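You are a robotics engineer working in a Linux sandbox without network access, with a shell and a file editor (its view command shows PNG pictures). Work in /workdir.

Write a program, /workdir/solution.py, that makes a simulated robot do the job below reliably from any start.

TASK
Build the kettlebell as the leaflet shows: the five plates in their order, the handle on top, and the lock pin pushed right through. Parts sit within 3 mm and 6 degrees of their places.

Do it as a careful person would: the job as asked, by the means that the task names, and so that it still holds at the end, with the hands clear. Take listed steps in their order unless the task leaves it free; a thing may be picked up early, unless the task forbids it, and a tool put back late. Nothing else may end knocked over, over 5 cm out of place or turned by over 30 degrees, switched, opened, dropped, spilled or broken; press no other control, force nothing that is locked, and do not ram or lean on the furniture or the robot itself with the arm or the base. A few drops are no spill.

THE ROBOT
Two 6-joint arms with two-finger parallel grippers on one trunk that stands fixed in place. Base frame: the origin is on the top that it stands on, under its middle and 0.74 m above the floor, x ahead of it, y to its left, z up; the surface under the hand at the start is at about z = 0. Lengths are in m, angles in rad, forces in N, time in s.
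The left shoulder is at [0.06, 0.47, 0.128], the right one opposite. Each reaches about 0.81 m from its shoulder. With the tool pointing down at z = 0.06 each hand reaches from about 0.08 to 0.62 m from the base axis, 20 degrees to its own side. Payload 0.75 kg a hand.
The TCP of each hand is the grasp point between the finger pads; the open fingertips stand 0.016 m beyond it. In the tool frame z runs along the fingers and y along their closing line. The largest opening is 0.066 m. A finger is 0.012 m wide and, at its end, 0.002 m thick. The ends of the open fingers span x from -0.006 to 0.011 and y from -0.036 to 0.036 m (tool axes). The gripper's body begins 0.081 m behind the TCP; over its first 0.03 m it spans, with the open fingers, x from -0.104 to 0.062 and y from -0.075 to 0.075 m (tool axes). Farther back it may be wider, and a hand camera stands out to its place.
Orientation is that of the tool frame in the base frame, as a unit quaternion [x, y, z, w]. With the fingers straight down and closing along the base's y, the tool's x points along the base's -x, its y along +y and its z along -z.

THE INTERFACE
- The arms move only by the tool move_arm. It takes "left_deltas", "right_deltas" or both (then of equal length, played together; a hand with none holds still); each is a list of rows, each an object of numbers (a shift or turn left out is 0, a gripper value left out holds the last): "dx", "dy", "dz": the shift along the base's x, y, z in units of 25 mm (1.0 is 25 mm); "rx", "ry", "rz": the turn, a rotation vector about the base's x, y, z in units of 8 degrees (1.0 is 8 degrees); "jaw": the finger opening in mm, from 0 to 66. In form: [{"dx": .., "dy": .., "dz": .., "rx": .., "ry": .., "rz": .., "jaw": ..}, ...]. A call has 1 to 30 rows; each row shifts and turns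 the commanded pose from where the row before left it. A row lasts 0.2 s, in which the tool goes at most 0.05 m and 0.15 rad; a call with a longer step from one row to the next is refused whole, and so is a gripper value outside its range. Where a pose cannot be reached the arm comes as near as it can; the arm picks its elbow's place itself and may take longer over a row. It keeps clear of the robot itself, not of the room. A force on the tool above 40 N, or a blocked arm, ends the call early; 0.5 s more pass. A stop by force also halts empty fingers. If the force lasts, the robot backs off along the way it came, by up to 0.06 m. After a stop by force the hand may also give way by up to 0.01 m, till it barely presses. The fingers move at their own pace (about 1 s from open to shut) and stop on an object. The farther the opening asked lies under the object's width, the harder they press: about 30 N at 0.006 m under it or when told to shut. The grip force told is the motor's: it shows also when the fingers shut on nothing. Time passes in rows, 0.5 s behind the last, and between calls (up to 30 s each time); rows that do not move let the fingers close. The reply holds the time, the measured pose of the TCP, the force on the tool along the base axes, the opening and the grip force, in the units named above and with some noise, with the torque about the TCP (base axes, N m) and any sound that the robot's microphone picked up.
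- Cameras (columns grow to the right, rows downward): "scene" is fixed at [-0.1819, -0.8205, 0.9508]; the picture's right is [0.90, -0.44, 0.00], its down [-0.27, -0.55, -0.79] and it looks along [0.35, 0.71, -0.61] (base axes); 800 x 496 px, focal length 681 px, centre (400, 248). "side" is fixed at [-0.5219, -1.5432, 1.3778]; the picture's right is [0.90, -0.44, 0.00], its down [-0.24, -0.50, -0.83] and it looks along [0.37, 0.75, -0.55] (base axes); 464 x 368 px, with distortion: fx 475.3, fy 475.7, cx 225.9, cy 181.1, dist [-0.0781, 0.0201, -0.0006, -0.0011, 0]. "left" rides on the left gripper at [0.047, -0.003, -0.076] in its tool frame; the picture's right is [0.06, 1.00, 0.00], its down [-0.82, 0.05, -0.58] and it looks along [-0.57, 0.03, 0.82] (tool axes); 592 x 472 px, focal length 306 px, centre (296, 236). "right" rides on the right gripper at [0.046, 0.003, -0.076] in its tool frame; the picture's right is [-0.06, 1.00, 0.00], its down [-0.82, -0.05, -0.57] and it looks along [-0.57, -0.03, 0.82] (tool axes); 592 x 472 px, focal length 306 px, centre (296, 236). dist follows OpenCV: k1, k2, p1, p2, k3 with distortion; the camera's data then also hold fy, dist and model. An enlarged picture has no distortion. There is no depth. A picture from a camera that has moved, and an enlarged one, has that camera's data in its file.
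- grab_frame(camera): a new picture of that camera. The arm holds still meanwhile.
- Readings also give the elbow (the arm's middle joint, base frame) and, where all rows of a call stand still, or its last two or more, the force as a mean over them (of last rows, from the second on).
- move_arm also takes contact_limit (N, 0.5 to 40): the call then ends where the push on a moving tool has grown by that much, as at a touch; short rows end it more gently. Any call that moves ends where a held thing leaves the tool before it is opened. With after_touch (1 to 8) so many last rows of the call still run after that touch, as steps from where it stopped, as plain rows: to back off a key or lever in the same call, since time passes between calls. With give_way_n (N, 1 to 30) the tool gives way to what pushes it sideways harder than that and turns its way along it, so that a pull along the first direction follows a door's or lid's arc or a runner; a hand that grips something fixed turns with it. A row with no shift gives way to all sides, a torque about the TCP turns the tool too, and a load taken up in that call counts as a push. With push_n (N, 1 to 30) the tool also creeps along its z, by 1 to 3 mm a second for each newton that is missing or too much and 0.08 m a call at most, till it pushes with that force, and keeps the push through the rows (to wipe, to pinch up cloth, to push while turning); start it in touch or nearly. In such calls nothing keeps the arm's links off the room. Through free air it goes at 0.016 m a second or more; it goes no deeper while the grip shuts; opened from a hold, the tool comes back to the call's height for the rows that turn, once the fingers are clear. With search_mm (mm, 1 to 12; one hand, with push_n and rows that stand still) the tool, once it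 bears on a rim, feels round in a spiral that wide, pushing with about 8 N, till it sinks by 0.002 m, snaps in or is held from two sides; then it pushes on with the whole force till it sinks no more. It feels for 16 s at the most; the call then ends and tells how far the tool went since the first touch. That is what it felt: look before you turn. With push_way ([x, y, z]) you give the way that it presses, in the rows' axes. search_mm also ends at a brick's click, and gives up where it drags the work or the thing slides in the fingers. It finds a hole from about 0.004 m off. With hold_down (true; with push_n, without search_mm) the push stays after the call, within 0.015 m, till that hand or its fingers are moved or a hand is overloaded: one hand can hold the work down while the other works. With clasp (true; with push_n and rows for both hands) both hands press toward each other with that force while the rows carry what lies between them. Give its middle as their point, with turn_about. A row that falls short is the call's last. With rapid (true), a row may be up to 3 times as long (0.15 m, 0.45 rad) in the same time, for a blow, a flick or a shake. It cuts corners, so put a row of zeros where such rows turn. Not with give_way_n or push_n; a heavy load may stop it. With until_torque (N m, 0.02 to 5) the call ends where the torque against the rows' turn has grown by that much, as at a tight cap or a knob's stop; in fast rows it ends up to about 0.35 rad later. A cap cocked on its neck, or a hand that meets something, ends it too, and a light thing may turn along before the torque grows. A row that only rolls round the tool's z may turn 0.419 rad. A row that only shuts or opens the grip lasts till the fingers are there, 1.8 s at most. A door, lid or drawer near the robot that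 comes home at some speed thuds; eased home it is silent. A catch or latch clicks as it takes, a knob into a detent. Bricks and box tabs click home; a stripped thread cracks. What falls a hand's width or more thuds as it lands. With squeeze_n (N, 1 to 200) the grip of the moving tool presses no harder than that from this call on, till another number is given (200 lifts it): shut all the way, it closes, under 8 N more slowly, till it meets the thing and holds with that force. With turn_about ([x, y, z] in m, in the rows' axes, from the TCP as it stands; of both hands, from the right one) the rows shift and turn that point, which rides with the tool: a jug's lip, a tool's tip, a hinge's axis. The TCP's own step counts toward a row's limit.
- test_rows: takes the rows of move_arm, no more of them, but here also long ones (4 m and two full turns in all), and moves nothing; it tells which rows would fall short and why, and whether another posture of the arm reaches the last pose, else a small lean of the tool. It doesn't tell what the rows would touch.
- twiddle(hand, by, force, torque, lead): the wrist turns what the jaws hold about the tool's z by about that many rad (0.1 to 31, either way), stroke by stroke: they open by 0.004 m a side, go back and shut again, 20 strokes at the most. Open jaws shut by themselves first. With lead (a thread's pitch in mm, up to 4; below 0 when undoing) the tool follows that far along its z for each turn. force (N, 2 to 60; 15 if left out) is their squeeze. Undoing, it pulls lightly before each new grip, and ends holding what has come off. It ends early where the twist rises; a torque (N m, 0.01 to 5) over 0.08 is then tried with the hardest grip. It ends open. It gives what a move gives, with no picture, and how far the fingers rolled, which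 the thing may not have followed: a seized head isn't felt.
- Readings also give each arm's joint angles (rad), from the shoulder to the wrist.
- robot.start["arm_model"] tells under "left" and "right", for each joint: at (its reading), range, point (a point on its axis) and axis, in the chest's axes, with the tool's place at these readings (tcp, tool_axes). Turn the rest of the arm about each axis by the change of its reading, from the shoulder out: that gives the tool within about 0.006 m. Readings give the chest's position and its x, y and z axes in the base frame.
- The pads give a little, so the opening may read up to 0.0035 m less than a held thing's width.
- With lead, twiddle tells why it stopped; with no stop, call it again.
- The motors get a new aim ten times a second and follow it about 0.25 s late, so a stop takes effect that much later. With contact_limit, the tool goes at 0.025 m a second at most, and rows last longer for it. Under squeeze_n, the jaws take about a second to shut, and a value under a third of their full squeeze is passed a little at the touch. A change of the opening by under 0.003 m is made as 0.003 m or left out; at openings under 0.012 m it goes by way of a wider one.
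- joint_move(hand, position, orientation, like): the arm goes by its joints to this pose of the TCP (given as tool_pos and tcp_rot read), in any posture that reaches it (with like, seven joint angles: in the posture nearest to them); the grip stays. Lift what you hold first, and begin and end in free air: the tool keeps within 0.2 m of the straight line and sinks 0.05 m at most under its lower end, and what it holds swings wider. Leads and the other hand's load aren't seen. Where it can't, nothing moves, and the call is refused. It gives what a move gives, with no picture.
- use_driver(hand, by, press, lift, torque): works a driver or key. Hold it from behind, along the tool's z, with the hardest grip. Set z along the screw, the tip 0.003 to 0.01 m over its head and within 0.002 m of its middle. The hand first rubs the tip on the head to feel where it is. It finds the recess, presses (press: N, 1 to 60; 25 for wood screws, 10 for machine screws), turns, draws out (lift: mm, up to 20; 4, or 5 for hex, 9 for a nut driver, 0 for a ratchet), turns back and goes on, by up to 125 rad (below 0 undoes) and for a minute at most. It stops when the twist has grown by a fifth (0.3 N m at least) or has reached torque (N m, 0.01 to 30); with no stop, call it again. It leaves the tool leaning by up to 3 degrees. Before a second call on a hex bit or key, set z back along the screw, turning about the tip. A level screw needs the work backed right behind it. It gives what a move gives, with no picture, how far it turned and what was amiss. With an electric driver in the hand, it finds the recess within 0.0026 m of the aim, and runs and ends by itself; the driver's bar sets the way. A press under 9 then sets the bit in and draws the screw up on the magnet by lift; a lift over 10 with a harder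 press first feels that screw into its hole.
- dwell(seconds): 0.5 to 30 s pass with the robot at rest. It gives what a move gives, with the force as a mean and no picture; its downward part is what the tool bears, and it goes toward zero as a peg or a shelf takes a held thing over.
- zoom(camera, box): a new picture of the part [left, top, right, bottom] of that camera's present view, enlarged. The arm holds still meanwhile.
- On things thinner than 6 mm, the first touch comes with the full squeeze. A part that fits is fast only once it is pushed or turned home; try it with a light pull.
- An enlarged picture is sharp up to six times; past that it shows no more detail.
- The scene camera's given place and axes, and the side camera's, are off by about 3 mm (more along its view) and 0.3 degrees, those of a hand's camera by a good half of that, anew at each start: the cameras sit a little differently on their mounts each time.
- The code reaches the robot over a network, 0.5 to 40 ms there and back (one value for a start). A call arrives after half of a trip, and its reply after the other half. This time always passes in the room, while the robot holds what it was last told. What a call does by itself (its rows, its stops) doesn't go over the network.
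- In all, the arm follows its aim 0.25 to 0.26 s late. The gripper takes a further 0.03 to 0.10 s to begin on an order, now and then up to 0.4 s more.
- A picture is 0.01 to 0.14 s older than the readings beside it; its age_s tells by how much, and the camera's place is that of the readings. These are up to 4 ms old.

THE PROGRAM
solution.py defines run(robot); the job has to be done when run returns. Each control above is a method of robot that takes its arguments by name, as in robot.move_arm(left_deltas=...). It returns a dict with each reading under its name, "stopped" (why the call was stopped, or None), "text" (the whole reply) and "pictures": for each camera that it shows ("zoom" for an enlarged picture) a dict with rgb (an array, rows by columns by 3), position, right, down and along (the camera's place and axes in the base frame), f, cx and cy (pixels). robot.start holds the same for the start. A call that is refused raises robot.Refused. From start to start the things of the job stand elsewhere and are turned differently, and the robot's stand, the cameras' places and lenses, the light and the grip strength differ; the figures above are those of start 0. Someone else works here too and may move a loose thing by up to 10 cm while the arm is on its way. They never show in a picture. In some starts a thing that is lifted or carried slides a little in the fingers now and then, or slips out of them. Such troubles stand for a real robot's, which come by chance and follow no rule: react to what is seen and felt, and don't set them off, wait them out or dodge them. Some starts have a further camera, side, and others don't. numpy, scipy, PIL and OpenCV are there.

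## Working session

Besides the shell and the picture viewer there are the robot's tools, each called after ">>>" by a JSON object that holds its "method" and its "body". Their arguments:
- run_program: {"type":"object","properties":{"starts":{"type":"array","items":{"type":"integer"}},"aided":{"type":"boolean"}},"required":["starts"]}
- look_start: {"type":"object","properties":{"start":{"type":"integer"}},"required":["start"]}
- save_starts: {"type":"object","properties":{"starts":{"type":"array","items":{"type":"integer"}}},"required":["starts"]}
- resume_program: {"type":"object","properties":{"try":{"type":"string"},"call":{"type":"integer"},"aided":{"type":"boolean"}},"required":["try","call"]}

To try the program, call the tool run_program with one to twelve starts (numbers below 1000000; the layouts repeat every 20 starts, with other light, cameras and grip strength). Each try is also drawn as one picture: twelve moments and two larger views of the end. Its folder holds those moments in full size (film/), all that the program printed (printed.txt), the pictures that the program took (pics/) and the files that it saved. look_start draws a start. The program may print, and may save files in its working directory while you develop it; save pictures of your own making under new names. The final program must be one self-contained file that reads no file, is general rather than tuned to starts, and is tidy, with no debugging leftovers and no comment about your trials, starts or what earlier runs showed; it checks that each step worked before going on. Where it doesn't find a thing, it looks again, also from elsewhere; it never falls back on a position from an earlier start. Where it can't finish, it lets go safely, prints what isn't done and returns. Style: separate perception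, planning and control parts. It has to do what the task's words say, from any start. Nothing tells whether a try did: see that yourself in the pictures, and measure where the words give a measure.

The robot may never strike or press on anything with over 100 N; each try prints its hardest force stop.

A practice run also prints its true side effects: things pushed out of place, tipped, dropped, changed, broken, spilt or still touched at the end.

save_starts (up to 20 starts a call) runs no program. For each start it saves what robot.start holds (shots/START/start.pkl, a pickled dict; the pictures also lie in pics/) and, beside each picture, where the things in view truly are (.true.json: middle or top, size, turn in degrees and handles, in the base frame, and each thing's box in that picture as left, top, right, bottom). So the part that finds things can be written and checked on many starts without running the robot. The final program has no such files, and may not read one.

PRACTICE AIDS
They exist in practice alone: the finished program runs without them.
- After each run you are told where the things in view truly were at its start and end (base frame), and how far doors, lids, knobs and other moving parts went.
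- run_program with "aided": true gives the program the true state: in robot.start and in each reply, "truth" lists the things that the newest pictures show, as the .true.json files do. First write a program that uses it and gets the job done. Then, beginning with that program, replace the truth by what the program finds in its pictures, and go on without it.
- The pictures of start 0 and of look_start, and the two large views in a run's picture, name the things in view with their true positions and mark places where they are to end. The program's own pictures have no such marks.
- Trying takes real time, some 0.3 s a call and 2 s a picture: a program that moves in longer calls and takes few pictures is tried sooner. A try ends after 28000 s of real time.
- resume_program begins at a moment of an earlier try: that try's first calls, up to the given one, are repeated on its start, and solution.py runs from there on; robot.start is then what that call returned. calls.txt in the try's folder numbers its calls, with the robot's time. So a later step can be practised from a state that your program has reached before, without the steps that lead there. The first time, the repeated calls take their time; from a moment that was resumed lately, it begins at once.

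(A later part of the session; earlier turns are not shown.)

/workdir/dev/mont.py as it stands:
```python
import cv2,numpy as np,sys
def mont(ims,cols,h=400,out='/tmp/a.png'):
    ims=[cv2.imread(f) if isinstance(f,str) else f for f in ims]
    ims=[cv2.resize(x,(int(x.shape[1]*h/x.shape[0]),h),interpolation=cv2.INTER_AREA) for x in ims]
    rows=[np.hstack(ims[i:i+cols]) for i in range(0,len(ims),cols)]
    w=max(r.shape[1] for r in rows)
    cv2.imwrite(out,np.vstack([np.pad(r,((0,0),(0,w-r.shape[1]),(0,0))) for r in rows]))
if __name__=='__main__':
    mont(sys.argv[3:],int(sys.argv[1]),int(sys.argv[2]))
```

```bash
cd /workdir && cat src/c_track.py src/d_find.py
```

```text
# ----------------------------------------------------------------------------------------------
# Perception: pictures, and the fit of a part's outline to the edges in them
# ----------------------------------------------------------------------------------------------

# Mixes of red, green and blue that fall from the inside of an outline to its outside.
TONES = {
    "teal": (-1.0, 0.55, 0.45), "yellow": (0.55, 0.45, -1.0), "red": (1.0, -0.55, -0.45),
    "orange": (1.0, -0.2, -0.8), "dark": (-0.33, -0.34, -0.33), "light": (0.33, 0.34, 0.33),
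}


class View:
    """A picture with its camera; `frame` takes camera coordinates to the base frame."""

    def __init__(self, picture):
        axes = np.array([picture["right"], picture["down"], picture["along"]]).T
        self.frame = pose(picture["position"], Rotation.from_matrix(axes).as_matrix())
        self.f = float(picture["f"])
        self.centre = np.array([picture["cx"], picture["cy"]], float)
        self.rgb = np.asarray(picture["rgb"], np.float32)
        self.size = np.array(self.rgb.shape[1::-1])
        self.blockers = []
        self.hsv = None

    def pixels(self, points):
        """Where points given in camera coordinates show."""
        return self.centre + self.f * points[..., :2] / np.maximum(points[..., 2:], 1e-3)

    def project(self, points):
        return self.pixels(apply(inv(self.frame), points))

    def inside(self, pixels, border=0):
        return ((pixels > border) & (pixels < self.size - border)).all(axis=-1)

    def rays(self, pixels):
        pixels = np.asarray(pixels, float)
        flat = (pixels - self.centre) / self.f
        return np.concatenate([flat, np.ones(pixels.shape[:-1] + (1,))], axis=-1) @ self.frame[:3, :3].T

    def on_level(self, pixels, z):
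        rays = self.rays(pixels)
        return self.frame[:3, 3] + rays * (z - self.frame[2, 3]) / np.minimum(rays[..., 2:], -1e-3)

    def sample(self, pixels):
        grid = (pixels - 0.5).astype(np.float32)
        return cv2.remap(self.rgb, grid[..., 0], grid[..., 1], cv2.INTER_LINEAR, borderMode=cv2.BORDER_REPLICATE)


@dataclass
class Outline:
    """Points along a part's visible edges (part frame), with the outward way in the picture."""
    points: np.ndarray
    normals: np.ndarray
    tones: np.ndarray

    def only(self, keep):
        return Outline(self.points[keep], self.normals[keep], self.tones[keep])


def along_ring(ring, view, in_camera, spacing):
    """Evenly spaced points on a closed convex ring and their outward normals in the picture."""
    closed = np.vstack([ring, ring[:1]])
    way = np.r_[0, np.cumsum(np.linalg.norm(np.diff(closed, axis=0), axis=1))]
    count = max(16, int(way[-1] / spacing))
    at = (np.arange(count) + 0.5) * way[-1] / count
    points = np.c_[tuple(np.interp(at, way, closed[:, i]) for i in range(3))]
    corners = view.pixels(apply(in_camera, closed))
    sides = np.diff(corners, axis=0)
    sense = np.sign(np.sum(corners[:-1, 0] * sides[:, 1] - corners[:-1, 1] * sides[:, 0]))
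    normals = unit(np.c_[sides[:, 1], -sides[:, 0]]) * sense
    return points, normals[np.searchsorted(way, at) - 1]


def hidden(view, points, blockers, margin):
    """Which points (base frame) lie behind one of the (shape, pose) blockers."""
    result = np.zeros(len(points), bool)
    for shape, frame in blockers:
        eye = apply(inv(frame), view.frame[:3, 3])
        rays = apply(inv(frame), points) - eye
        for solid in shape.solids:
            result |= solid.entry(eye, rays, margin) < 1
    return result


def outline_of(shape, frame, view, blockers=()):
    in_camera = inv(view.frame) @ frame
    eye = inv(in_camera)[:3, 3]
    spacing = np.clip(4 * np.linalg.norm(eye) / view.f, 0.5 * MM, 6 * MM)
    points, normals, tones, owners = [np.zeros((0, 3))], [np.zeros((0, 2))], [], []
    for index, solid in enumerate(shape.solids):
        corners = apply(in_camera, solid.vertices)
        if solid.tone is None or corners[:, 2].min() < 5 * MM:
            continue
        hull = cv2.convexHull(view.pixels(corners).astype(np.float32), returnPoints=False)[:, 0]
        ring, outward = along_ring(solid.vertices[hull], view, in_camera, spacing)
        points.append(ring), normals.append(outward)
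        tones += [solid.tone] * len(ring)
        owners += [index] * len(ring)
    for rim in shape.rims:
        if unit(eye - rim.points.mean(axis=0)) @ rim.facing > 0.25:
            ring, outward = along_ring(rim.points, view, in_camera, spacing / 2)
            points.append(ring), normals.append(-outward)
            tones += [rim.tone] * len(ring)
            owners += [-1] * len(ring)
    outline = Outline(np.vstack(points), np.vstack(normals), np.array(tones))
    keep = view.inside(view.pixels(apply(in_camera, outline.points)), 3)
    outline, owners = outline.only(keep), np.array(owners, int)[keep]
    keep = ~hidden(view, apply(frame, outline.points), [*view.blockers, *blockers], 1.5 * MM)
    rays = outline.points - eye
    short_of_face = 1 - 2 * MM / np.linalg.norm(rays, axis=1)
    for index, solid in enumerate(shape.solids):
        entry = solid.entry(eye, rays, 0.3 * MM)
        merges = (outline.tones == solid.tone) & (owners >= 0) & np.isfinite(entry)
        keep &= (owners == index) | ~(merges | (entry < short_of_face))
    return outline.only(keep)


def find_edges(view, pixels, outline, reach):
    """Offset along each normal to the best edge within reach, and how strong that edge is."""
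    offsets = np.arange(-reach - 3, reach + 3.1, 0.5)
    colours = view.sample(pixels[:, None] + offsets[:, None] * outline.normals[:, None])
    slopes = -gaussian_filter1d(colours, 1.8, axis=1, order=1, mode="nearest") * 2
    mixes = np.array([TONES.get(tone, TONES["light"]) for tone in outline.tones]).reshape(-1, 3)
    fall = np.einsum("nkc,nc->nk", slopes, mixes)
    steel = outline.tones == "steel"
    fall[steel] = np.linalg.norm(slopes[steel], axis=2) / np.sqrt(3)
    peaks = (fall >= np.roll(fall, 1, axis=1)) & (fall > np.roll(fall, -1, axis=1)) & (np.abs(offsets) <= reach)
    score = np.where(peaks, np.sqrt(np.maximum(fall, 0)) * (1 - 0.5 * (offsets / reach) ** 2), 0)
    best = np.clip(score.argmax(axis=1), 1, len(offsets) - 2)
    rows = np.arange(len(best))
    before, peak, after = fall[rows, best - 1], fall[rows, best], fall[rows, best + 1]
    fraction = (before - after) / np.minimum(2 * (before - 2 * peak + after), -1e-6)
    return offsets[best] + 0.5 * np.clip(fraction, -1, 1), np.where(score[rows, best] > 0, peak, 0)


@dataclass
class Fit:
    frame: np.ndarray
    support: float  # share of the outline that lies on an edge
    count: int      # outline points that do
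    spread: np.ndarray = None  # covariance of a step of the pose


def edge_equations(shape, frame, view, blockers, reach, edges=None):
    """Finds the edges near a posed shape. Gives its outline, the edges' places and their weights."""
    outline = outline_of(shape, frame, view, blockers)
    if len(outline.points) == 0:
        return outline, np.zeros((0, 2)), np.zeros(0)
    pixels = view.project(apply(frame, outline.points))
    offsets, strength = find_edges(view, pixels, outline, reach)
    return outline, pixels + offsets[:, None] * outline.normals, np.clip((strength - 1.0) / 4.0, 0, 1)


def misses(frame, view, outline, edges):
    """How far the edges lie from the outline (pixels), and its change with a step of the pose."""
    world = apply(frame, outline.points)
    camera = apply(inv(view.frame), world)
    miss = np.sum((edges - view.pixels(camera)) * outline.normals, axis=1)
    slant = np.sum(outline.normals * camera[:, :2], axis=1) / camera[:, 2]
    gradient = (np.c_[outline.normals, -slant] * view.f / camera[:, 2:]) @ view.frame[:3, :3].T
    return miss, np.c_[gradient, np.cross(world - frame[:3, 3], gradient)]


def fit_pose(pieces, guess, views, slack, reaches=(12, 6, 3, 2), blockers=()):
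    """Fits a rigid group of (shape, pose in the group) pieces to the edges in the views.

    slack: how far the pose may be from the guess, as six standard deviations (m and rad, base axes).
    """
    frame, stiffness = guess, np.diag(1 / np.square(slack))
    support, count = 0.0, 0
    for reach in reaches:
        found = []
        for view, (index, (shape, place)) in itertools.product(views, enumerate(pieces)):
            others = [(s, frame @ p) for i, (s, p) in enumerate(pieces) if i != index]
            outline, edges, weights = edge_equations(shape, frame @ place, view, [*blockers, *others], reach)
            outline.points = apply(place, outline.points)
            found.append((view, outline, edges, weights))
        weights = np.concatenate([f[3] for f in found])
        if len(weights) < 12:
            return Fit(frame, 0.0, 0)
        for width in np.geomspace(reach, max(reach / 3, 0.8), 5):
            miss, slope = (np.concatenate(a) for a in zip(*(misses(frame, *f[:3]) for f in found)))
            weight = weights / (1 + (miss / width) ** 2) ** 2 / max(1.0, width) ** 2
            normal = slope.T @ (slope * weight[:, None]) + stiffness
            pull = slope.T @ (weight * miss) - stiffness @ step_between(guess, frame)
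            frame = nudged(frame, np.linalg.solve(normal, pull))
        good = (np.abs(miss) < 1.2) & (weights > 0.1)
        support, count = good.mean(), int(good.sum())
    return Fit(frame, support, count, np.linalg.inv(normal))


# ----------------------------------------------------------------------------------------------
# Perception: finding the parts
# ----------------------------------------------------------------------------------------------

WORK_AREA = ((-0.09, 0.72), (-0.58, 0.62))
ON_TABLE = np.array([20 * MM, 20 * MM, 5 * MM, 1 * DEG, 1 * DEG, 10 * DEG])


def area_grid(spacing):
    xs, ys = (np.arange(low, high, spacing) for low, high in WORK_AREA)
    return np.array([(x, y, 0.0) for x in xs for y in ys])


def balanced_hsv(view):
    """Hue in degrees, saturation, and brightness as a multiple of the bare table's."""
    if view.hsv is None:
        pixels = view.project(area_grid(0.02))
        pixels = pixels[view.inside(pixels)].astype(int)
        colours = view.rgb[pixels[:, 1], pixels[:, 0]] if len(pixels) > 30 else view.rgb.reshape(-1, 3)[::97]
        grey = colours[np.ptp(colours, axis=1) < 0.27 * colours.max(axis=1) + 1]
        level = grey.mean(axis=1)
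        bright = level > 0.55 * np.percentile(level, 90)
        white = np.median(grey[bright], axis=0)
        view.hsv = cv2.cvtColor(cv2.GaussianBlur(view.rgb / white, (0, 0), 0.7).astype(np.float32), cv2.COLOR_RGB2HSV)
    return view.hsv


def colour_mask(view, kind):
    hue, saturation, value = np.moveaxis(balanced_hsv(view), 2, 0)
    if kind in ("base", "handle"):
        return (value < 0.62) & (saturation < 0.4)
    if kind == "leaflet":
        return (value > 1.12) & (saturation < 0.25)
    middle, width, least = {"teal": (178, 22, 0.33), "yellow": (45, 11, 0.55), "red": (0, 11, 0.45),
                            "pin": (21, 10, 0.55)}[kind]
    return (np.abs((hue - middle + 180) % 360 - 180) < width) & (saturation > least) & (value > 0.25)


def open_mask(view, blockers):
    """Pixels that none of the blockers covers."""
    covered = np.zeros(view.rgb.shape[:2], np.uint8)
    for shape, frame in [*view.blockers, *blockers]:
        for solid in shape.solids:
            corners = apply(inv(view.frame) @ frame, solid.vertices)
            if corners[:, 2].max() > 0.01:
                cv2.fillConvexPoly(covered, cv2.convexHull(view.pixels(corners).astype(np.int32)), 1)
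    return covered == 0


def probes(kind):
    """Points that lie within a part, and points beside it, in the part's frame."""
    if kind in PLATE_LENGTHS:
        length = PLATE_LENGTHS[kind]
        inner = [(x, y, 8) for x in np.linspace(-length / 2 + 9, length / 2 - 9, 6) for y in (-19, 19)]
        outer = rounded_rectangle(length + 26, 82, 28, 6, 2)
    elif kind == "base":
        inner = [(x, y, 12) for x in (-42, -20, 20, 42) for y in (-28, 0, 28)]
        outer = rounded_rectangle(140, 112, 40, 10, 2)
    elif kind == "handle":
        inner = [solid.middle / MM for solid in SHAPES[kind].solids[1:]] + [(-22, 0, 105), (22, 0, 105)]
        inner += [(x, y, 14) for x in (-38, 0, 38) for y in (-18, 18)]
        outer = [(x, y, z) for x, z in ((-98, 85), (98, 85), (-72, 10), (72, 10)) for y in (-15, 15)]
        outer += [(x, 0, z) for x in (-30, 0, 30) for z in (68, 136)] + [(0, -50, 5), (0, 50, 5)]
    elif kind == "pin":
        inner = [(x, y, 0) for x in (-23, -14, -5) for y in (-5, 5)]
        outer = [(x, y, 0) for x in (-24, -4) for y in (-22, 22)] + [(-42, 0, 0), (14, 0, 0)]
    else:
        def on_board(pairs):
            return [(0.485 * up, across, 0.875 * up) for across, up in pairs]
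        across, ups = np.linspace(-190, 190, 9), np.linspace(20, 280, 6)
        inner = on_board([(a, u) for a in across for u in (12, 292)] + [(a, u) for a in (-200, 200) for u in ups])
        outer = on_board([(a, 320) for a in across] + [(a, u) for a in (-228, 228) for u in ups])
        outer += [(-18, a, 0) for a in across]
    return np.array(inner) * MM, np.array(outer) * MM


def rest_poses(kind):
    """The ways in which a part may rest on the table, with its origin above (0, 0)."""
    half_turn, full_turn = np.arange(0, np.pi, 15 * DEG), np.arange(0, 2 * np.pi, 15 * DEG)
    if kind == "leaflet":
        rests = [(np.eye(4), np.arange(-24, 25, 4) * DEG)]
    elif kind == "pin":
        rests = [(pose(Z * 17 * MM, turn(-Y * 13 * DEG)), full_turn), (pose(Z * 11 * MM), full_turn)]
    elif kind == "handle":
        rests = [(np.eye(4), half_turn), (pose(Z * 32 * MM, turn(X * 101 * DEG)), full_turn)]
    else:
        rests = [(np.eye(4), half_turn)]
    return [spin(Z, yaw) @ rest for rest, yaws in rests for yaw in yaws]


def probe_scores(view, mask, clear, inner, outer):
    """How well the probes of each candidate (first axis) agree with the colour mask."""
    shares = []
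    for points in (inner, outer):
        pixels = view.project(points)
        columns, rows = np.moveaxis(np.clip(pixels, 0, view.size - 1).astype(int), -1, 0)
        seen = view.inside(pixels) & clear[rows, columns]
        shares.append(((mask[rows, columns] & seen).sum(axis=-1), seen.sum(axis=-1), points.shape[-2]))
    (hits, seen, total), (stray, seen_beside, total_beside) = shares
    return (hits / np.maximum(seen, 0.6 * total) * np.minimum(1, 2.5 * seen_beside / total_beside)
            - stray / np.maximum(seen_beside, 1))


def candidates(kind, view, blockers):
    """Rough poses of a kind of part in one view, the likeliest first."""
    mask, clear = colour_mask(view, kind), open_mask(view, blockers)
    inner, outer = probes(kind)
    places = area_grid({"pin": 5 * MM, "leaflet": 12 * MM}.get(kind, 8 * MM))
    if kind != "leaflet":
        near = cv2.dilate((mask & clear).astype(np.uint8), np.ones((3, 3), np.uint8)) > 0
        pixels = view.project(places[:, None] + np.array([(0, 0, 12), (16, 0, 12), (-16, 0, 12), (0, 16, 12),
                                                          (0, -16, 12)]) * MM)
        columns, rows = np.moveaxis(np.clip(pixels, 0, view.size - 1).astype(int), -1, 0)
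        places = places[(near[rows, columns] & view.inside(pixels)).any(axis=1)]
    else:
        places = places[places[:, 0] > 0.25]
    if len(places) == 0:
        return []
    rests = rest_poses(kind)
    scores = np.array([probe_scores(view, mask, clear, places[:, None] + apply(rest, inner),
                                    places[:, None] + apply(rest, outer)) for rest in rests])
    found = []
    while len(found) < 4 and scores.max() > 0.45:
        rest, place = np.unravel_index(scores.argmax(), scores.shape)
        found.append(shifted(rests[rest], places[place]))
        scores[:, np.linalg.norm(places - places[place], axis=1) < 0.04] = 0
    return found


def colour_share(kind, frame, view, blockers):
    """Share of the visible probes within the part that have its colour."""
    points = apply(frame, probes(kind)[0])
    pixels = view.project(points)
    pixels = pixels[view.inside(pixels) & ~hidden(view, points, [*view.blockers, *blockers], 0)].astype(int)
    return colour_mask(view, kind)[pixels[:, 1], pixels[:, 0]].mean() if len(pixels) >= 3 else 0.0


def refine(kind, guess, view, blockers=(), slack=ON_TABLE, off_by=10 * MM):
    """The part's pose near the guess, or None where the picture doesn't bear it out."""
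    reach = np.clip(off_by * view.f / np.linalg.norm(guess[:3, 3] - view.frame[:3, 3]), 5, 40)
    reaches = np.round(np.geomspace(reach, 2, 2 + int(np.log2(reach))))
    fit = fit_pose([(SHAPES[kind], np.eye(4))], guess, [view], slack, reaches, blockers)
    enough = fit.support > (0.5 if kind == "leaflet" else 0.65) and fit.count >= 20
    return fit if enough and colour_share(kind, fit.frame, view, blockers) > 0.7 else None


def pin_guesses(frame):
    """The knob alone doesn't tell where the pin points: all rest poses about the knob's middle."""
    middle = apply(frame, -X * KNOB_LENGTH / 2)
    return [shifted(rest, (middle - apply(rest, -X * KNOB_LENGTH / 2)) * (1, 1, 0)) for rest in rest_poses("pin")]


def edge_score(kind, frame, view, blockers):
    return edge_equations(SHAPES[kind], frame, view, blockers, 5)[2].mean(dtype=float)


def detect(kind, view, blockers=()):
    """All parts of a kind that one view shows, the best seen first."""
    fits = []
    for guess in candidates(kind, view, blockers):
        guesses = [guess]
        if kind == "pin":
            guesses = sorted(pin_guesses(guess), key=lambda g: -edge_score(kind, g, view, blockers))[:8]
        tries = [fit for fit in (refine(kind, g, view, blockers) for g in guesses) if fit]
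        if tries:
            fits.append(max(tries, key=lambda fit: fit.support))
    return sorted(fits, key=lambda fit: -fit.support * np.sqrt(fit.count))



def sight_base(view, expected, blockers):
    """The base as a hand's camera shows it while that camera's pose is still some degrees off."""
    slack = np.array([30 * MM, 30 * MM, 15 * MM, 5 * DEG, 5 * DEG, 10 * DEG])
    best = refine("base", expected, view, blockers, slack, 5 * MM)
    if best is None or best.support < 0.93:
        near = [most_alike("base", guess, expected) for guess in candidates("base", view, blockers)
                if gap_between(guess, expected)[0] < 0.09]
        for guess, lean in itertools.product(near, (0 * X, X, -X, Y, -Y)):
            fit = refine("base", nudged(guess, np.r_[0, 0, 0, lean * 4 * DEG]), view, blockers, slack, 12 * MM)
            if fit and (best is None or fit.support > best.support):
                best = fit
    return best if best and best.support > 0.85 and best.count > 60 else None


def plain_to_see(thing, view, blockers):
    """Whether a view would show most of a thing, and large enough to tell."""
    points = apply(thing.frame, probes(thing.kind)[0])
    seen = view.inside(view.project(points), 8) & ~hidden(view, points, [*view.blockers, *blockers], 4 * MM)
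    size = np.ptp(view.project(points), axis=0).max()
    return seen.mean() > 0.8 and size > (12 if thing.kind == "pin" else 35)


class Inventory:
    """What is known to be on the table."""

    def __init__(self, shoulders):
        self.base, self.loose, self.built = None, [], []
        self.fixtures = [Thing("trunk", np.eye(4))] + [Thing("pedestal", pose(at * (1, 1, 0))) for at in shoulders]

    def bodies(self, but=None):
        things = self.fixtures + self.loose + self.built + ([self.base] if self.base else [])
        return [thing.body for thing in things if thing is not but]

    def of_kind(self, kind):
        return [thing for thing in self.loose if thing.kind == kind]

    def lacks(self, kind):
        wanted = ORDER[len(self.built):].count(kind) if kind in ORDER else 1
        return len(self.of_kind(kind)) < wanted

    def update(self, view, kinds=("leaflet", "handle", "pin", *PLATE_LENGTHS)):
        """Corrects the things that the view shows, forgets those that have gone and adds new ones."""
        for kind in kinds:
            for thing in self.of_kind(kind):
                if kind != "leaflet" and plain_to_see(thing, view, self.bodies(thing)):
                    fit = refine(kind, thing.frame, view, self.bodies(thing))
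                    if fit:
                        thing.frame = fit.frame
                    else:
                        self.loose.remove(thing)
            if self.lacks(kind):
                self.admit(kind, detect(kind, view, self.bodies()))

    def admit(self, kind, fits):
        for fit in fits:
            if self.lacks(kind) and all(gap_between(fit.frame, known.frame)[0] > 0.04 for known in self.of_kind(kind)):
                self.loose.append(Thing(kind, fit.frame))
        for pin in self.of_kind("pin") if kind == "pin" else ():
            if pin.frame[2, 0] > 0.15:
                cradle = Thing("cradle", standing(*pin.place[:2], heading(pin.frame)))
                self.fixtures = [thing for thing in self.fixtures if thing.kind != "cradle"] + [cradle]
```

```bash
cd /workdir && cat src/e_kin.py src/f_plan.py
```

```text
# ----------------------------------------------------------------------------------------------
# Planning: the arm's kinematics and what is wrong with its readings
# ----------------------------------------------------------------------------------------------

class Chain:
    """One arm's joints. `errors` holds its root's displacement, joint offsets and camera mount."""

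    ERROR_SPREAD = np.r_[[3 * MM] * 3, [0.3 * DEG] * 3, np.array([1.5, 1, 1, 2.5, 2.5, 2.5]) * DEG,
                         [1.5 * MM] * 2, 3 * MM, [0.2 * DEG] * 3]

    def __init__(self, model, chest):
        self.used = [i for i, (low, high) in enumerate(model["range"]) if high > low]
        self.limits = np.array(model["range"])[self.used]
        self.zero = np.array(model["at"])[self.used]
        self.axes = unit(np.array(model["axis"])[self.used]) @ chest[:3, :3].T
        self.points = apply(chest, np.array(model["point"])[self.used])
        self.tool = chest @ pose(model["tcp"], Rotation.from_matrix(np.array(model["tool_axes"]).T).as_matrix())
        self.shoulder = self.points[1]
        self.errors = np.zeros(18)

    def linkage(self, q):
        """Tool pose, joint axes and joint points by the readings' own model."""
        rotation, shift, axes, points = np.eye(3), np.zeros(3), [], []
        for axis, point, angle in zip(self.axes, self.points, q - self.zero):
            axes.append(rotation @ axis)
            points.append(rotation @ point + shift)
            rotation = rotation @ turn(axis * angle)
            shift = points[-1] - rotation @ point
        return pose(shift, rotation) @ self.tool, np.array(axes), np.array(points)

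    def root(self):
        return nudged(pose(self.shoulder), self.errors[:6]) @ pose(-self.shoulder)

    def true_tool(self, q):
        return self.root() @ self.linkage(q + self.errors[6:12])[0]

    def true_camera(self, q, camera_as_read):
        mount = inv(self.linkage(q)[0]) @ camera_as_read
        return self.true_tool(q) @ mount @ nudged(np.eye(4), self.errors[12:])

    def jacobian(self, q):
        tool, axes, points = self.linkage(q)
        return tool, swings(axes, points, tool[:3, 3])

    def solve(self, tool, seed):
        """Joint readings at which the readings' model puts the tool there, or None."""
        q = np.array(seed, float)
        for _ in range(30):
            now, jacobian = self.jacobian(q)
            step = step_between(now, tool)
            if np.abs(step).max() < 1e-6:
                return q
            change = np.linalg.solve(jacobian.T @ jacobian + 1e-6 * np.eye(6), jacobian.T @ step)
            q += change * min(1.0, 0.5 / np.abs(change).max())
            q[2] = max(q[2], self.limits[2, 0])
        return None

    def reach(self, tool, seed=None):
        """Joint readings that truly put the tool there, elbow up and wrist bent down, or None."""
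        tool = inv(self.root()) @ tool
        wrist = apply(tool, apply(inv(self.tool), self.points[4])) - self.shoulder
        if np.linalg.norm(wrist) > sum(np.linalg.norm(self.points[i] - self.points[2]) for i in (1, 4)):
            return None
        q = self.solve(tool, self.first_guess(tool, wrist) if seed is None else seed + self.errors[6:12])
        if q is None:
            return None
        q -= self.errors[6:12]
        q[5] = (q[5] + np.pi) % (2 * np.pi) - np.pi
        return q if self.ease(q) > 0 else None

    def first_guess(self, tool, wrist):
        home = self.points[4] - self.shoulder
        swing = np.arctan2(wrist[1], wrist[0]) - np.arctan2(home[1], home[0])
        q = np.array([self.zero[0] + swing * np.sign(self.axes[0, 2]), 0.2, 1.4, 0.0, 1.5, 0.0])
        now, axes, _ = self.linkage(q)
        q[5] = np.arctan2(np.cross(now[:3, 0], tool[:3, 0]) @ axes[5], now[:3, 0] @ tool[:3, 0])
        return q

    def ease(self, q):
        """Distance (rad) from the joints' limits, the stretched elbow and the straight wrist."""
        return min((q - self.limits[:, 0]).min() - 0.05, (self.limits[:, 1] - q).min() - 0.05,
                   q[2] - 0.25, q[4] - 0.25, 2.0 - abs(q[3]))

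    def error_slopes(self, q, camera, place):
        """How a thing at that place, as this camera locates it, steps with each of the errors."""
        _, axes, points = self.linkage(q + self.errors[6:12])
        root, lens = self.root(), camera[:3, :3].T
        return np.hstack([slides(np.eye(3)), swings(np.eye(3), self.shoulder, place),
                          swings(axes @ root[:3, :3].T, apply(root, points), place),
                          slides(lens), swings(lens, camera[:3, 3], place)])


def slides(axes):
    return np.c_[axes, np.zeros_like(axes)].T


def swings(axes, points, place):
    return np.c_[np.cross(axes, place - points), axes].T


class Sighting:
    """A hand's picture of the kettlebell's base, kept to fit the arm's errors to."""

    def __init__(self, chain, q, view):
        self.chain, self.q, self.view = chain, q, view
        self.seen = self.whiten = None

    @property
    def camera(self):
        return self.chain.true_camera(self.q, self.view.as_read)

    def measure(self, base, blockers):
        """Finds the base in the camera's frame, and what takes a step of it to standard deviations."""
        move = self.camera @ inv(self.view.frame)
        self.view.frame = self.camera
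        self.view.blockers[0] = (self.view.blockers[0][0], move @ self.view.blockers[0][1])
        fit = sight_base(self.view, base, blockers)
        self.seen = fit and inv(self.view.frame) @ fit.frame
        if fit:
            spread = fit.spread / 4 + np.diag(np.r_[[0.25 * MM] * 3, [0.08 * DEG] * 3] ** 2)
            self.whiten = np.linalg.inv(np.linalg.cholesky(spread))


def calibrate(chains, sightings, base):
    """Fits the chains' errors and the base's place on the table. Gives that place and each sighting's misfit."""
    prior = np.diag(np.r_[np.tile(Chain.ERROR_SPREAD ** -2, len(chains)), 1, 1, 1])
    on_table, weights = np.eye(6)[:, [0, 1, 5]], np.ones(len(sightings))
    for _ in range(8):
        slopes, misses = np.zeros((len(sightings), 6, len(prior))), []
        for slope, sighting in zip(slopes, sightings):
            chain, camera, first = sighting.chain, sighting.camera, 18 * chains.index(sighting.chain)
            misses.append(sighting.whiten @ step_between(camera @ sighting.seen, base))
            slope[:, first:first + 18] = sighting.whiten @ chain.error_slopes(sighting.q, camera, base[:3, 3])
            slope[:, -3:] = -sighting.whiten @ on_table
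        slope = (slopes * weights[:, None, None]).reshape(-1, len(prior))
        present = np.r_[np.concatenate([chain.errors for chain in chains]), 0, 0, 0]
        change = np.linalg.solve(slope.T @ slope + prior,
                                 slope.T @ (np.array(misses) * weights[:, None]).ravel() - prior @ present)
        for index, chain in enumerate(chains):
            chain.errors = chain.errors + change[18 * index:18 * index + 18]
        base = nudged(base, on_table @ change[-3:])
        misfits = np.linalg.norm(np.array(misses) - slopes @ change, axis=1)
        weights = 1 / np.sqrt(1 + (misfits / max(4.0, 2 * np.median(misfits))) ** 4)
    return base, misfits


# ----------------------------------------------------------------------------------------------
# Planning: keeping clear of things
# ----------------------------------------------------------------------------------------------

CRUISE_HEIGHT = 135 * MM  # above every loose part
FREE_GAP = 15 * MM


def skin(shape, spacing):
    """Points spread over a shape's surface, the outermost one of each cell of a grid."""
    points = []
    for solid in shape.solids:
        for a, b, c in solid.vertices[ConvexHull(solid.vertices).simplices]:
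            n = int(np.linalg.norm([b - a, c - a, c - b], axis=1).max() / spacing * 1.5) + 1
            points += [a + (b - a) * i / n + (c - a) * j / n for i in range(n + 1) for j in range(n + 1 - i)]
    points = np.array(points)
    points = points[np.argsort(-np.linalg.norm(points - points.mean(axis=0), axis=1))]
    return points[np.unique(np.round(points / spacing), axis=0, return_index=True)[1]]


@functools.lru_cache(maxsize=None)
def hand_skin(opening_mm):
    """Points on the hand in the tool frame, and the room that each needs: little at the fingertips."""
    points = np.vstack([skin(finger_shape(opening_mm * MM), 9 * MM), skin(PALM, 16 * MM)])
    return points, np.interp(-points[:, 2], (0, 80 * MM, 200 * MM), (1 * MM, 6 * MM, 12 * MM))


@functools.lru_cache(maxsize=None)
def part_skin(kind):
    return skin(SHAPES[kind], 10 * MM)


def limbs(chain, q):
    """Upper arm and forearm as (from, to, radius)."""
    shoulder, elbow, _, wrist = apply(chain.root(), chain.linkage(q + chain.errors[6:12])[2][1:5])
    return [((shoulder + elbow) / 2, elbow, 60 * MM), (elbow, wrist, 42 * MM)]


def arm_bodies(chain, q, opening):
    """The whole arm as (shape, pose) pairs, to keep clear of or to tell what it hides."""
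    (_, elbow, thick), forearm = limbs(chain, q)
    solids = []
    for start, end, radius in ((chain.shoulder, elbow, thick), forearm):
        way = unit(end - start)
        solids.append(Solid(np.vstack([circle(start - way * radius * 0.7, way, radius, 8),
                                       circle(end + way * radius * 0.7, way, radius, 8)])))
    tool = chain.true_tool(q)
    return [(Shape(solids), np.eye(4)), (PALM, tool), (finger_shape(opening), tool)]


class Space:
    """Tells how much room one arm has, with its fingers open so far and with its load."""

    def __init__(self, chain, obstacles, opening=OPEN, load=None):
        self.chain = chain
        self.points, self.needs = hand_skin(round(opening / MM))
        if load is not None:
            carried = apply(load.frame, part_skin(load.kind))
            self.points, self.needs = np.vstack([self.points, carried]), np.r_[self.needs, np.zeros(len(carried))]
        self.solids = [(solid, inv(frame)) for shape, frame in obstacles for solid in shape.solids]
        self.middles = np.array([apply(inv(into), solid.middle) for solid, into in self.solids])
        self.radii = np.array([solid.radius for solid, _ in self.solids])

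    def gap(self, q, enough=30 * MM):
        """The least spare room, counted up to `enough`; below zero something is too near."""
        points, needs = [apply(self.chain.true_tool(q), self.points)], [self.needs]
        for start, end, radius in limbs(self.chain, q):
            points.append(np.linspace(start, end, 8)), needs.append(np.full(8, radius))
        points, needs = np.vstack(points), np.concatenate(needs)
        least = min(enough, (points[:, 2] - needs).min())
        near = cdist(self.middles, points) - self.radii[:, None] - needs < least
        for index in np.flatnonzero(near.any(axis=1)):
            solid, into = self.solids[index]
            least = min(least, (solid.distance(apply(into, points[near[index]])) - needs[near[index]]).min())
        return least

    def line(self, start, end, seed=None):
        """Joint readings along a straight line of the tool, or None where it is out of reach or blocked."""
        path = straight(self.chain, start, end, seed, 12 * MM)
        return path if path is not None and all(self.gap(q, 1 * MM) > 0 for q in path) else None

    def toll(self, corners, least):
        """The cost of a way through these joint readings; infinite where it leaves less room than `least`."""
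        path = through(self.chain, corners, 20 * MM)
        tools = [self.chain.true_tool(q) for q in path]
        steps = np.diff([tool[:3, 3] for tool in tools], axis=0)
        lows = np.array([apply(tool, self.points)[:, 2].min() for tool in tools[1:]])
        for q, tool in zip(path, tools):
            from_ends = min(sum(gap_between(tool, end) * np.array([1, 0.1])) for end in (tools[0], tools[-1]))
            if self.gap(q) < min(FREE_GAP, least + from_ends / 5):
                return np.inf
        low_flight = np.linalg.norm(steps[:, :2], axis=1) @ np.clip((CRUISE_HEIGHT - lows) / (20 * MM), 0, 1)
        return np.linalg.norm(steps, axis=1).sum() + 0.1 * np.abs(np.diff(path, axis=0)).max(axis=1).sum() + 6 * low_flight

    def raised(self, q, height):
        """The posture with the hand that much higher: level where it reaches, else by the shoulder."""
        level = self.chain.reach(shifted(self.chain.true_tool(q), Z * height), q)
        return level if level is not None else q - np.eye(6)[1] * height / 0.5

    def route(self, start, goal):
        """Joint readings to pass through on a free way to the goal, or None."""
        least = min(self.gap(start), self.gap(goal)) - 2 * MM
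        heights = (0, 0.05, 0.11, 0.2)
        ways = [[start, self.raised(start, up), self.raised(goal, down), goal]
                for up, down in sorted(itertools.product(heights, heights), key=sum)]
        folded = [np.r_[q[0], -0.35, 1.75, 0, 1.6, q[5]] for q in (start, goal)]
        detours = [[way[0], way[1], *middle, way[2], way[3]] for way in ways[::5]
                   for middle in (folded[:1], folded[1:], folded)]
        for choice in (ways, detours):
            tolls = [self.toll(way, least) for way in choice]
            if np.isfinite(min(tolls)):
                return choice[int(np.argmin(tolls))][1:]
        return None


def straight(chain, start, end, seed=None, spacing=5 * MM):
    """Joint readings that take the tool straight from one pose to another, or None."""
    step = step_between(start, end)
    count = int(np.ceil(max(np.linalg.norm(step[:3]), 0.2 * np.linalg.norm(step[3:]), 1e-9) / spacing))
    path = []
    for share in np.linspace(0, 1, count + 1):
        seed = chain.reach(nudged(start, step * share), seed)
        if seed is None:
            return None
        path.append(seed)
    return path


def sweep(chain, start, end):
    """A bound on how far the hand goes between two joint readings, its turn included."""
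    return np.abs(end - start) @ np.array([0.5, 0.5, 0.4, 0.2, 0.2, 0.15]) / 1.5


def through(chain, corners, spacing):
    """Joint readings from corner to corner, about `spacing` apart."""
    path = [corners[0]]
    for start, end in zip(corners, corners[1:]):
        path += list(np.linspace(start, end, int(np.ceil(sweep(chain, start, end) / spacing)) + 1)[1:])
    return np.array(path if len(path) > 1 else path * 2)


# ----------------------------------------------------------------------------------------------
# Planning: how to take a part and where to put it
# ----------------------------------------------------------------------------------------------

DOWN = pose(rotation=np.diag([-1.0, 1.0, -1.0]))
WIDTHS = {**dict.fromkeys(PLATE_LENGTHS, 56 * MM), "handle": 25 * MM, "pin": 22 * MM}
APPROACH, LIFT, RETREAT = 60 * MM, 45 * MM, 45 * MM
BLOCK_HALF_WIDTH = 28 * MM


def opening_for(kind):
    return min(OPEN, WIDTHS[kind] + 22 * MM)


def grasps(kind):
    """(cost, tool pose in the part's frame) pairs, the best first."""
    found = []
    if kind in PLATE_LENGTHS:
        for lean in np.arange(-50, 51, 10) * DEG:
            height = (3 + 6 * np.cos(lean) + 6.5 * abs(np.sin(lean))) * MM
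            found.append((lean ** 2, pose(Z * height) @ spin(Y, lean) @ DOWN @ pose(-Z * 10 * MM)))
    elif kind == "handle":
        for lean, roll in itertools.product(np.arange(-60, 61, 15) * DEG, np.arange(-100, 101, 20) * DEG):
            found.append((lean ** 2 + roll ** 2,
                          pose(Z * BAR_HEIGHT) @ spin(X, roll) @ spin(Y, lean) @ DOWN @ pose(-Z * 5 * MM)))
    else:
        for lean, flip in itertools.product(np.array([12, 20, 30, 40, 50, 65]) * DEG, (0, np.pi)):
            found.append(((lean - 45 * DEG) ** 2, pose(-X * 16 * MM) @ spin(Y, -lean) @ spin(Z, flip) @ DOWN
                          @ pose(-Z * 9 * MM)))
    return sorted(found, key=lambda pair: pair[0])


@dataclass
class Seat:
    """Where a part goes, and the straight way (a vector) by which it gets there."""
    frame: np.ndarray
    way: np.ndarray

    @property
    def entrance(self):
        return shifted(self.frame, -self.way)


def seat_for(step, base):
    """The seat of the part that comes at this step of ORDER."""
    height = BASE_TOP + min(step, ORDER.index("handle")) * PLATE_THICKNESS
    if ORDER[step] != "pin":
        return Seat(base @ pose(Z * height), -Z * (POST_TOP + 25 * MM - height))
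    across = base[:3, 1] * np.sign(base[0, 1])
    middle = apply(base, Z * (height + CROSS_HOLE))
    frame = pose(middle - across * BLOCK_HALF_WIDTH, np.c_[across, np.cross(Z, across), Z])
    return Seat(frame, across * (SHAFT_LENGTH + 12 * MM))


@dataclass
class Transfer:
    """A way for one hand to take a part and put it on its seat."""
    hand: str
    grasp: np.ndarray   # the tool in the part's frame
    source: np.ndarray  # the part's frame where it lies
    seat: Seat
    cost: float


def strain(chain, path):
    """A cost for postures in which the arm is stretched, its wrist is straight or its forearm rolled."""
    return max(0.02 / (chain.ease(q) + 0.05) + 0.05 * q[3] ** 2 for q in path)


def pick_cost(space, tool):
    paths = [space.line(tool, end) for end in (tool @ pose(-Z * APPROACH), shifted(tool, Z * LIFT))]
    if any(path is None for path in paths):
        return np.inf
    return strain(space.chain, paths[0] + paths[1]) + 0.002 / (space.gap(paths[0][1]) + 2 * MM)


def place_cost(space, seat, grasp):
    tool = seat.frame @ grasp
    way_in = space.line(shifted(tool, -seat.way), tool)
    way_out = way_in and space.line(tool, tool @ pose(-Z * RETREAT), way_in[-1])
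    if way_out is None:
        return np.inf
    return strain(space.chain, way_in + way_out) + 0.002 / (min(map(space.gap, way_in[:-1])) + 2 * MM)


def best_seat(space, kind, seat, grasp):
    """(cost, seat) for the best of the alike ways to seat a part that is held by this grasp."""
    seats = [Seat(frame, seat.way) for frame in likenesses(kind, seat.frame)]
    return min(((place_cost(space, alike, grasp), alike) for alike in seats), key=lambda pair: pair[0])


def plan_transfer(chains, obstacles, thing, seat):
    """The best way to bring a thing to its seat in one grasp, or None. obstacles: for each hand."""
    best = Transfer("", np.eye(4), thing.frame, seat, np.inf)
    for hand, chain in chains.items():
        opening = opening_for(thing.kind)
        at_source = Space(chain, obstacles[hand] + [thing.body], opening)
        at_seat = Space(chain, obstacles[hand], opening)
        for cost, grasp in grasps(thing.kind):
            if cost >= best.cost:
                break
            picks = [(pick_cost(at_source, frame @ grasp), frame) for frame in likenesses(thing.kind, thing.frame)]
            picking, source = min(picks, key=lambda pair: pair[0])
            if cost + picking < best.cost:
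                placing, target = best_seat(at_seat, thing.kind, seat, grasp)
                if cost + picking + placing < best.cost:
                    best = Transfer(hand, grasp, source, target, cost + picking + placing)
    return best if np.isfinite(best.cost) else None


# ----------------------------------------------------------------------------------------------
# Planning: where to look from
# ----------------------------------------------------------------------------------------------

def vantages(space, mount, target, distances):
    """Joint readings from which the camera on this mount has the target in sight between the fingers."""
    chain, found = space.chain, []
    outward = np.arctan2(*(target - chain.shoulder)[1::-1])
    sight = mount[:3, :3] @ unit(np.array([0, 0.1, 1]))
    for distance, pitch, side, roll in itertools.product(distances, (0, -20, 15, 30, 45), (0, -22, 22),
                                                         (0, -35, 35, -70, 70, -110, 110, 180)):
        tool = spin(Z, outward) @ spin(X, side * DEG) @ spin(Y, -pitch * DEG) @ spin(Z, roll * DEG) @ DOWN
        tool = shifted(tool, target - apply(tool, mount[:3, 3] + sight * distance))
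        q = chain.reach(tool) if apply(tool, space.points)[:, 2].min() > CRUISE_HEIGHT + FREE_GAP else None
        if q is not None and chain.ease(q) > 0.1 and space.gap(q) >= 2 * FREE_GAP:
            found.append(q)
    return found
```

```bash
cd /workdir && cat src/g_arm.py dev/lib.py dev/build.py dev/x4.py
```

```text
# ----------------------------------------------------------------------------------------------
# Control: one arm
# ----------------------------------------------------------------------------------------------

def row_for(step):
    values = np.r_[step[:3] / (25 * MM), step[3:] / (8 * DEG)]
    return dict(zip(("dx", "dy", "dz", "rx", "ry", "rz"), map(float, values)))


class Arm:
    """Moves one arm along joint readings, making up for the sag and the friction of its joints."""

    FRICTION = np.array([2, 12, 5.5, 3, 3, 3]) * 1e-3  # rad by which a moving joint trails its command
    SAG = np.array([0, -14, -5, 0, -2, 0]) * 1e-3      # rad by which the command has to lead against gravity

    def __init__(self, robot, hand):
        self.robot, self.hand, start = robot, hand, robot.start
        chest = pose(start["chest position"], Rotation.from_matrix(np.array(start["chest axes"]).T).as_matrix())
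        self.chain = Chain(start["arm_model"][hand], chest)
        self.take(start)
        self.lens = View(start["pictures"][hand])
        self.mount = inv(self.chain.linkage(self.q)[0]) @ self.lens.frame
        self.command, self.sag, self.drag = self.q + self.SAG, self.SAG, np.zeros(6)
        self.load = None

    def take(self, reply):
        def reading(name):
            return np.array(reply[f"{self.hand}_{name}"])
        self.locate(pose(reading("tool_pos"), Rotation.from_quat(reading("tcp_rot")).as_matrix()),
                    reading("joint angles")[self.chain.used])
        self.force, self.opening = reading("contact_force"), float(reading("grip_width"))

    def locate(self, tool_as_read, joints):
        """The tool's pose is read more finely than the joints are."""
        finer = self.chain.solve(tool_as_read, joints)
        self.q = finer if finer is not None and np.abs(finer - joints).max() < 0.03 else joints

    @property
    def tool(self):
        return self.chain.true_tool(self.q)

    @property
    def bodies(self):
        carried = [] if self.load is None else [(SHAPES[self.load.kind], self.tool @ self.load.frame)]
        return arm_bodies(self.chain, self.q, self.opening) + carried

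    def send(self, rows, **options):
        reply = self.robot.move_arm(**{f"{self.hand}_deltas": rows}, **options)
        self.take(reply)
        return reply["stopped"]

    def commands_for(self, path):
        """The joint commands that lead through a path, each within one row's step of the last."""
        commands, drag = [self.command], self.drag
        for before, after in zip([self.q, *path], path):
            drag = np.clip(drag + 10 * (after - before), -self.FRICTION, self.FRICTION)
            goal = after + self.sag + drag
            distance, angle = gap_between(*(self.chain.linkage(q)[0] for q in (commands[-1], goal)))
            commands += list(np.linspace(commands[-1], goal, 2 + int(max(distance / 0.04, angle / 0.12)))[1:])
        return commands

    def follow(self, path, touching=False, **options):
        """Goes through the joint readings, one a row. Gives why it was stopped, or None."""
        commands, before, stopped = self.commands_for(path), self.q, None
        tools = [self.chain.linkage(q)[0] for q in commands]
        rows = [row_for(step_between(start, end)) for start, end in zip(tools, tools[1:])]
        for first in range(0, len(rows), 30):
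            stopped = stopped or self.send(rows[first:first + 30], **options)
        self.command = commands[-1]
        if stopped:
            self.command = self.nearest_command(commands)
        moved = self.q - before if len(path) < 2 or stopped else path[-1] - path[-2]
        self.drag = np.where(np.abs(moved) > 2e-3, np.sign(moved) * self.FRICTION,
                             np.clip(self.command - self.q - self.sag, -self.FRICTION, self.FRICTION))
        if not stopped and not touching:
            self.sag = np.clip(self.command - self.q - self.drag, -0.06, 0.06)
        return stopped

    def nearest_command(self, commands):
        """A stop leaves the command on the rows' line, as far along as the tool got."""
        line = through(self.chain, commands, 0.5 * MM)
        here = self.chain.linkage(self.q)[0][:3, 3]
        return min(line, key=lambda q: np.linalg.norm(self.chain.linkage(q)[0][:3, 3] - here))

    def travel(self, corners):
        """Goes through free air, starting and ending gently."""
        dense = through(self.chain, [self.q, *corners], 2 * MM)
        count = 3 + len(dense) // 11
        shares = np.sin(np.linspace(0, np.pi / 2, count + 1)[1:]) ** 2
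        return self.follow(dense[np.round(shares * (len(dense) - 1)).astype(int)])

    def glide(self, tool, spacing=10 * MM, **options):
        """Takes the tool straight to a pose. Gives why it didn't get there, or None."""
        path = straight(self.chain, self.tool, tool, self.q, spacing)
        return "out of reach" if path is None else self.follow(path[1:], **options)

    def settle(self, tool, point=(0, 0, 0), within=0.7 * MM, tries=8):
        """Corrects until a point of the tool lies where it would with the tool at that pose."""
        for _ in range(tries):
            distance, angle = gap_between(self.tool @ pose(point), tool @ pose(point))
            if (distance < within and angle < within / 0.08) or self.glide(tool):
                break

    def grip(self, opening, **options):
        self.send([{"jaw": float(opening / MM)}], **options)

    def box_round(self, point, radius):
        """The part of this hand's picture that shows a ball round a point."""
        x, y, depth = apply(inv(self.chain.true_camera(self.q, self.chain.linkage(self.q)[0] @ self.mount)), point)
        half = self.lens.size / 2 * np.clip(radius * self.lens.f / depth / (self.lens.size[1] / 2), 1 / 6, 1)
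        middle = np.clip(self.lens.pixels(np.array([x, y, depth])), half, self.lens.size - half)
        return [int(value) for value in np.r_[middle - half, middle + half]]

    def look(self, box=None):
        """A picture of this hand's camera, placed where the camera truly is."""
        if box is None:
            reply, name = self.robot.grab_frame(camera=self.hand), self.hand
        else:
            reply, name = self.robot.zoom(camera=self.hand, box=box), "zoom"
        view = View(reply["pictures"][name])
        self.locate(view.frame @ inv(self.mount), self.q)
        view.as_read, view.frame = view.frame, self.chain.true_camera(self.q, view.frame)
        view.blockers = [(finger_shape(self.opening), self.tool)]
        return view
import glob, json, pickle, sys, os
for _f in sorted(glob.glob('/workdir/src/*.py')): exec(compile(open(_f).read(),_f,'exec'))
sys.path.insert(0,'/workdir/dev')
from mont import mont
np.set_printoptions(precision=2,suppress=True,linewidth=170)
def loadpic(path):
    d=json.load(open(path.replace('.png','.json'))); d={k:(np.array(v) if isinstance(v,list) else v) for k,v in d.items()}
    d['rgb']=cv2.imread(path)[:,:,::-1].copy(); return d
def draw(view,items,scale=1,gain=1.0,blockers=(),im=None):
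    if im is None:
        im=(255*(view.rgb[:,:,::-1]/255)**gain).astype(np.uint8); im=cv2.resize(im,None,fx=scale,fy=scale,interpolation=cv2.INTER_CUBIC)
    for i,(s,T) in enumerate(items):
        o=outline_of(s,T,view,[x for j,x in enumerate(items) if j!=i]+list(blockers))
        for u in view.project(apply(T,o.points)): cv2.circle(im,(int((u[0]*scale-.5)*16),int((u[1]*scale-.5)*16)),14,(255,0,255),-1,cv2.LINE_AA,4)
    return im
def truth(i):
    T={}
    for f in glob.glob(f'/workdir/shots/{i%20}/pics/*.true.json'):
        for t in json.load(open(f))['things']: T[(t['name'],tuple(t['centre']))]=t
    return list(T.values())
def six(T): return np.r_[T[:3,3]*1000,np.degrees(rotvec(T))]
def tool_of(r,hand): return pose(r[hand+'_tool_pos'],Rotation.from_quat(r[hand+'_tcp_rot']).as_matrix())
def world_items(s):
    out=[]
    for t in truth(s):
        n=t['name']; k=n.split()[0] if 'plate' in n else n.split()[-1]
        if k=='leaflet': continue
        if k=='pin': out.append([k,pose(t['centre'],turn(-Y*13*DEG))@pose((-0.017,0,0))]); continue
        out.append([k,standing(*t['centre'][:2],np.radians(t['yaw']))])
    return out
def hullmask(view,shape,T):
    m=np.zeros(view.rgb.shape[:2],np.uint8); ys,xs=np.mgrid[0:m.shape[0]:2,0:m.shape[1]:2]
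    P=view.frame[:3,3]+view.rays(np.c_[xs.ravel(),ys.ravel()]+.5)
    return cv2.resize(hidden(view,P,[(shape,T)],0).reshape(xs.shape).astype(np.uint8),m.shape[::-1])
import glob,sys
extra=sys.argv[1:]
s=''.join(open(f).read() for f in sorted(glob.glob('/workdir/src/*.py'))).rstrip('\n')+'\n'
for f in extra: s+='\n\n'+open(f).read()
open('/workdir/solution.py','w').write(s)
import sys,pickle,time
np.set_printoptions(precision=2,suppress=True,linewidth=170)
def six(T): return np.r_[T[:3,3]*1000,np.degrees(rotvec(T))]
def st6(s): return np.r_[s[:3]*1000,np.degrees(s[3:])]
def run(robot):
    sys.stdout=open('out.txt','w',buffering=1)
    arms={h:Arm(robot,h) for h in('left','right')}; chains=[a.chain for a in arms.values()]
    inv_=Inventory([c.shoulder for c in chains])
    def other(arm): return [a for a in arms.values() if a is not arm][0]
    def space(arm,extra=[]): return Space(arm.chain,inv_.bodies()+other(arm).bodies+extra,arm.opening)
    def go(arm,q):
        way=space(arm).route(arm.q,q)
        if way is None: print('no route'); return False
        return not arm.travel(way)
    REST=np.array([.25,-.45,1.7,0,1.7,0.])
    for a in sorted(arms.values(),key=lambda a:-a.tool[2,3]): go(a,REST)
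    scene=View(robot.grab_frame(camera='scene')['pictures']['scene']); scene.blockers=[b for a in arms.values() for b in a.bodies]
    rest=[a.look() for a in arms.values()]
    fits=detect('base',scene,inv_.bodies()); print('scene bases',[(six(f.frame),round(f.support,2),f.count) for f in fits])
    pickle.dump([dict(frame=scene.frame,f=scene.f,centre=scene.centre,rgb=scene.rgb.astype(np.uint8),q=[a.q for a in arms.values()])],open('scene.pkl','wb'))
    inv_.base=Thing('base',fits[0].frame)
    fence=[(Shape([box((0,-900,0),(300,900,500))]),pose(X*(inv_.base.place[0]+.14)))]
    S=[]
    for arm in arms.values():
        cands=vantages(space(arm,fence),arm.mount,apply(inv_.base.frame,Z*.04),(.2,.26,.33,.4)); print(arm.hand,len(cands),'vantages'); used=[]
        for i in range(min(7,len(cands))):
            j=0 if not used else int(np.argmax([min(np.linalg.norm((q-u)*[3,3,3,1.5,1.5,.7]) for u in used) for q in cands]))
            q=cands.pop(j); used.append(q)
            if not go(arm,q): continue
            v=arm.look(); v.blockers+=other(arm).bodies
            s=Sighting(arm.chain,arm.q,v); S.append(s); t=time.process_time(); s.measure(inv_.base.frame,[])
            if s.seen is None: print('  no base'); continue
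            pre=st6(step_between(inv_.base.frame,s.camera@s.seen))
            inv_.base.frame,mis=calibrate(chains,[s for s in S if s.seen is not None],inv_.base.frame); print('  pred',pre,'%.1fs'%(time.process_time()-t))
        go(arm,REST)
    print('misfits',mis)
    for s in S: s.measure(inv_.base.frame,[])
    inv_.base.frame,mis=calibrate(chains,[s for s in S if s.seen is not None],inv_.base.frame); print('misfits',mis,six(inv_.base.frame))
    for c in chains: e=c.errors; print('errors',st6(e[:6]),np.degrees(e[6:12]),st6(e[12:]))
    pickle.dump(dict(base=inv_.base.frame,errors=[c.errors for c in chains],views=[dict(frame=s.camera,as_read=s.view.as_read,f=s.view.f,centre=s.view.centre,rgb=s.view.rgb.astype(np.uint8),q=s.q,arm=chains.index(s.chain),tool=s.chain.true_tool(s.q)) for s in S]),open('views.pkl','wb'))
```

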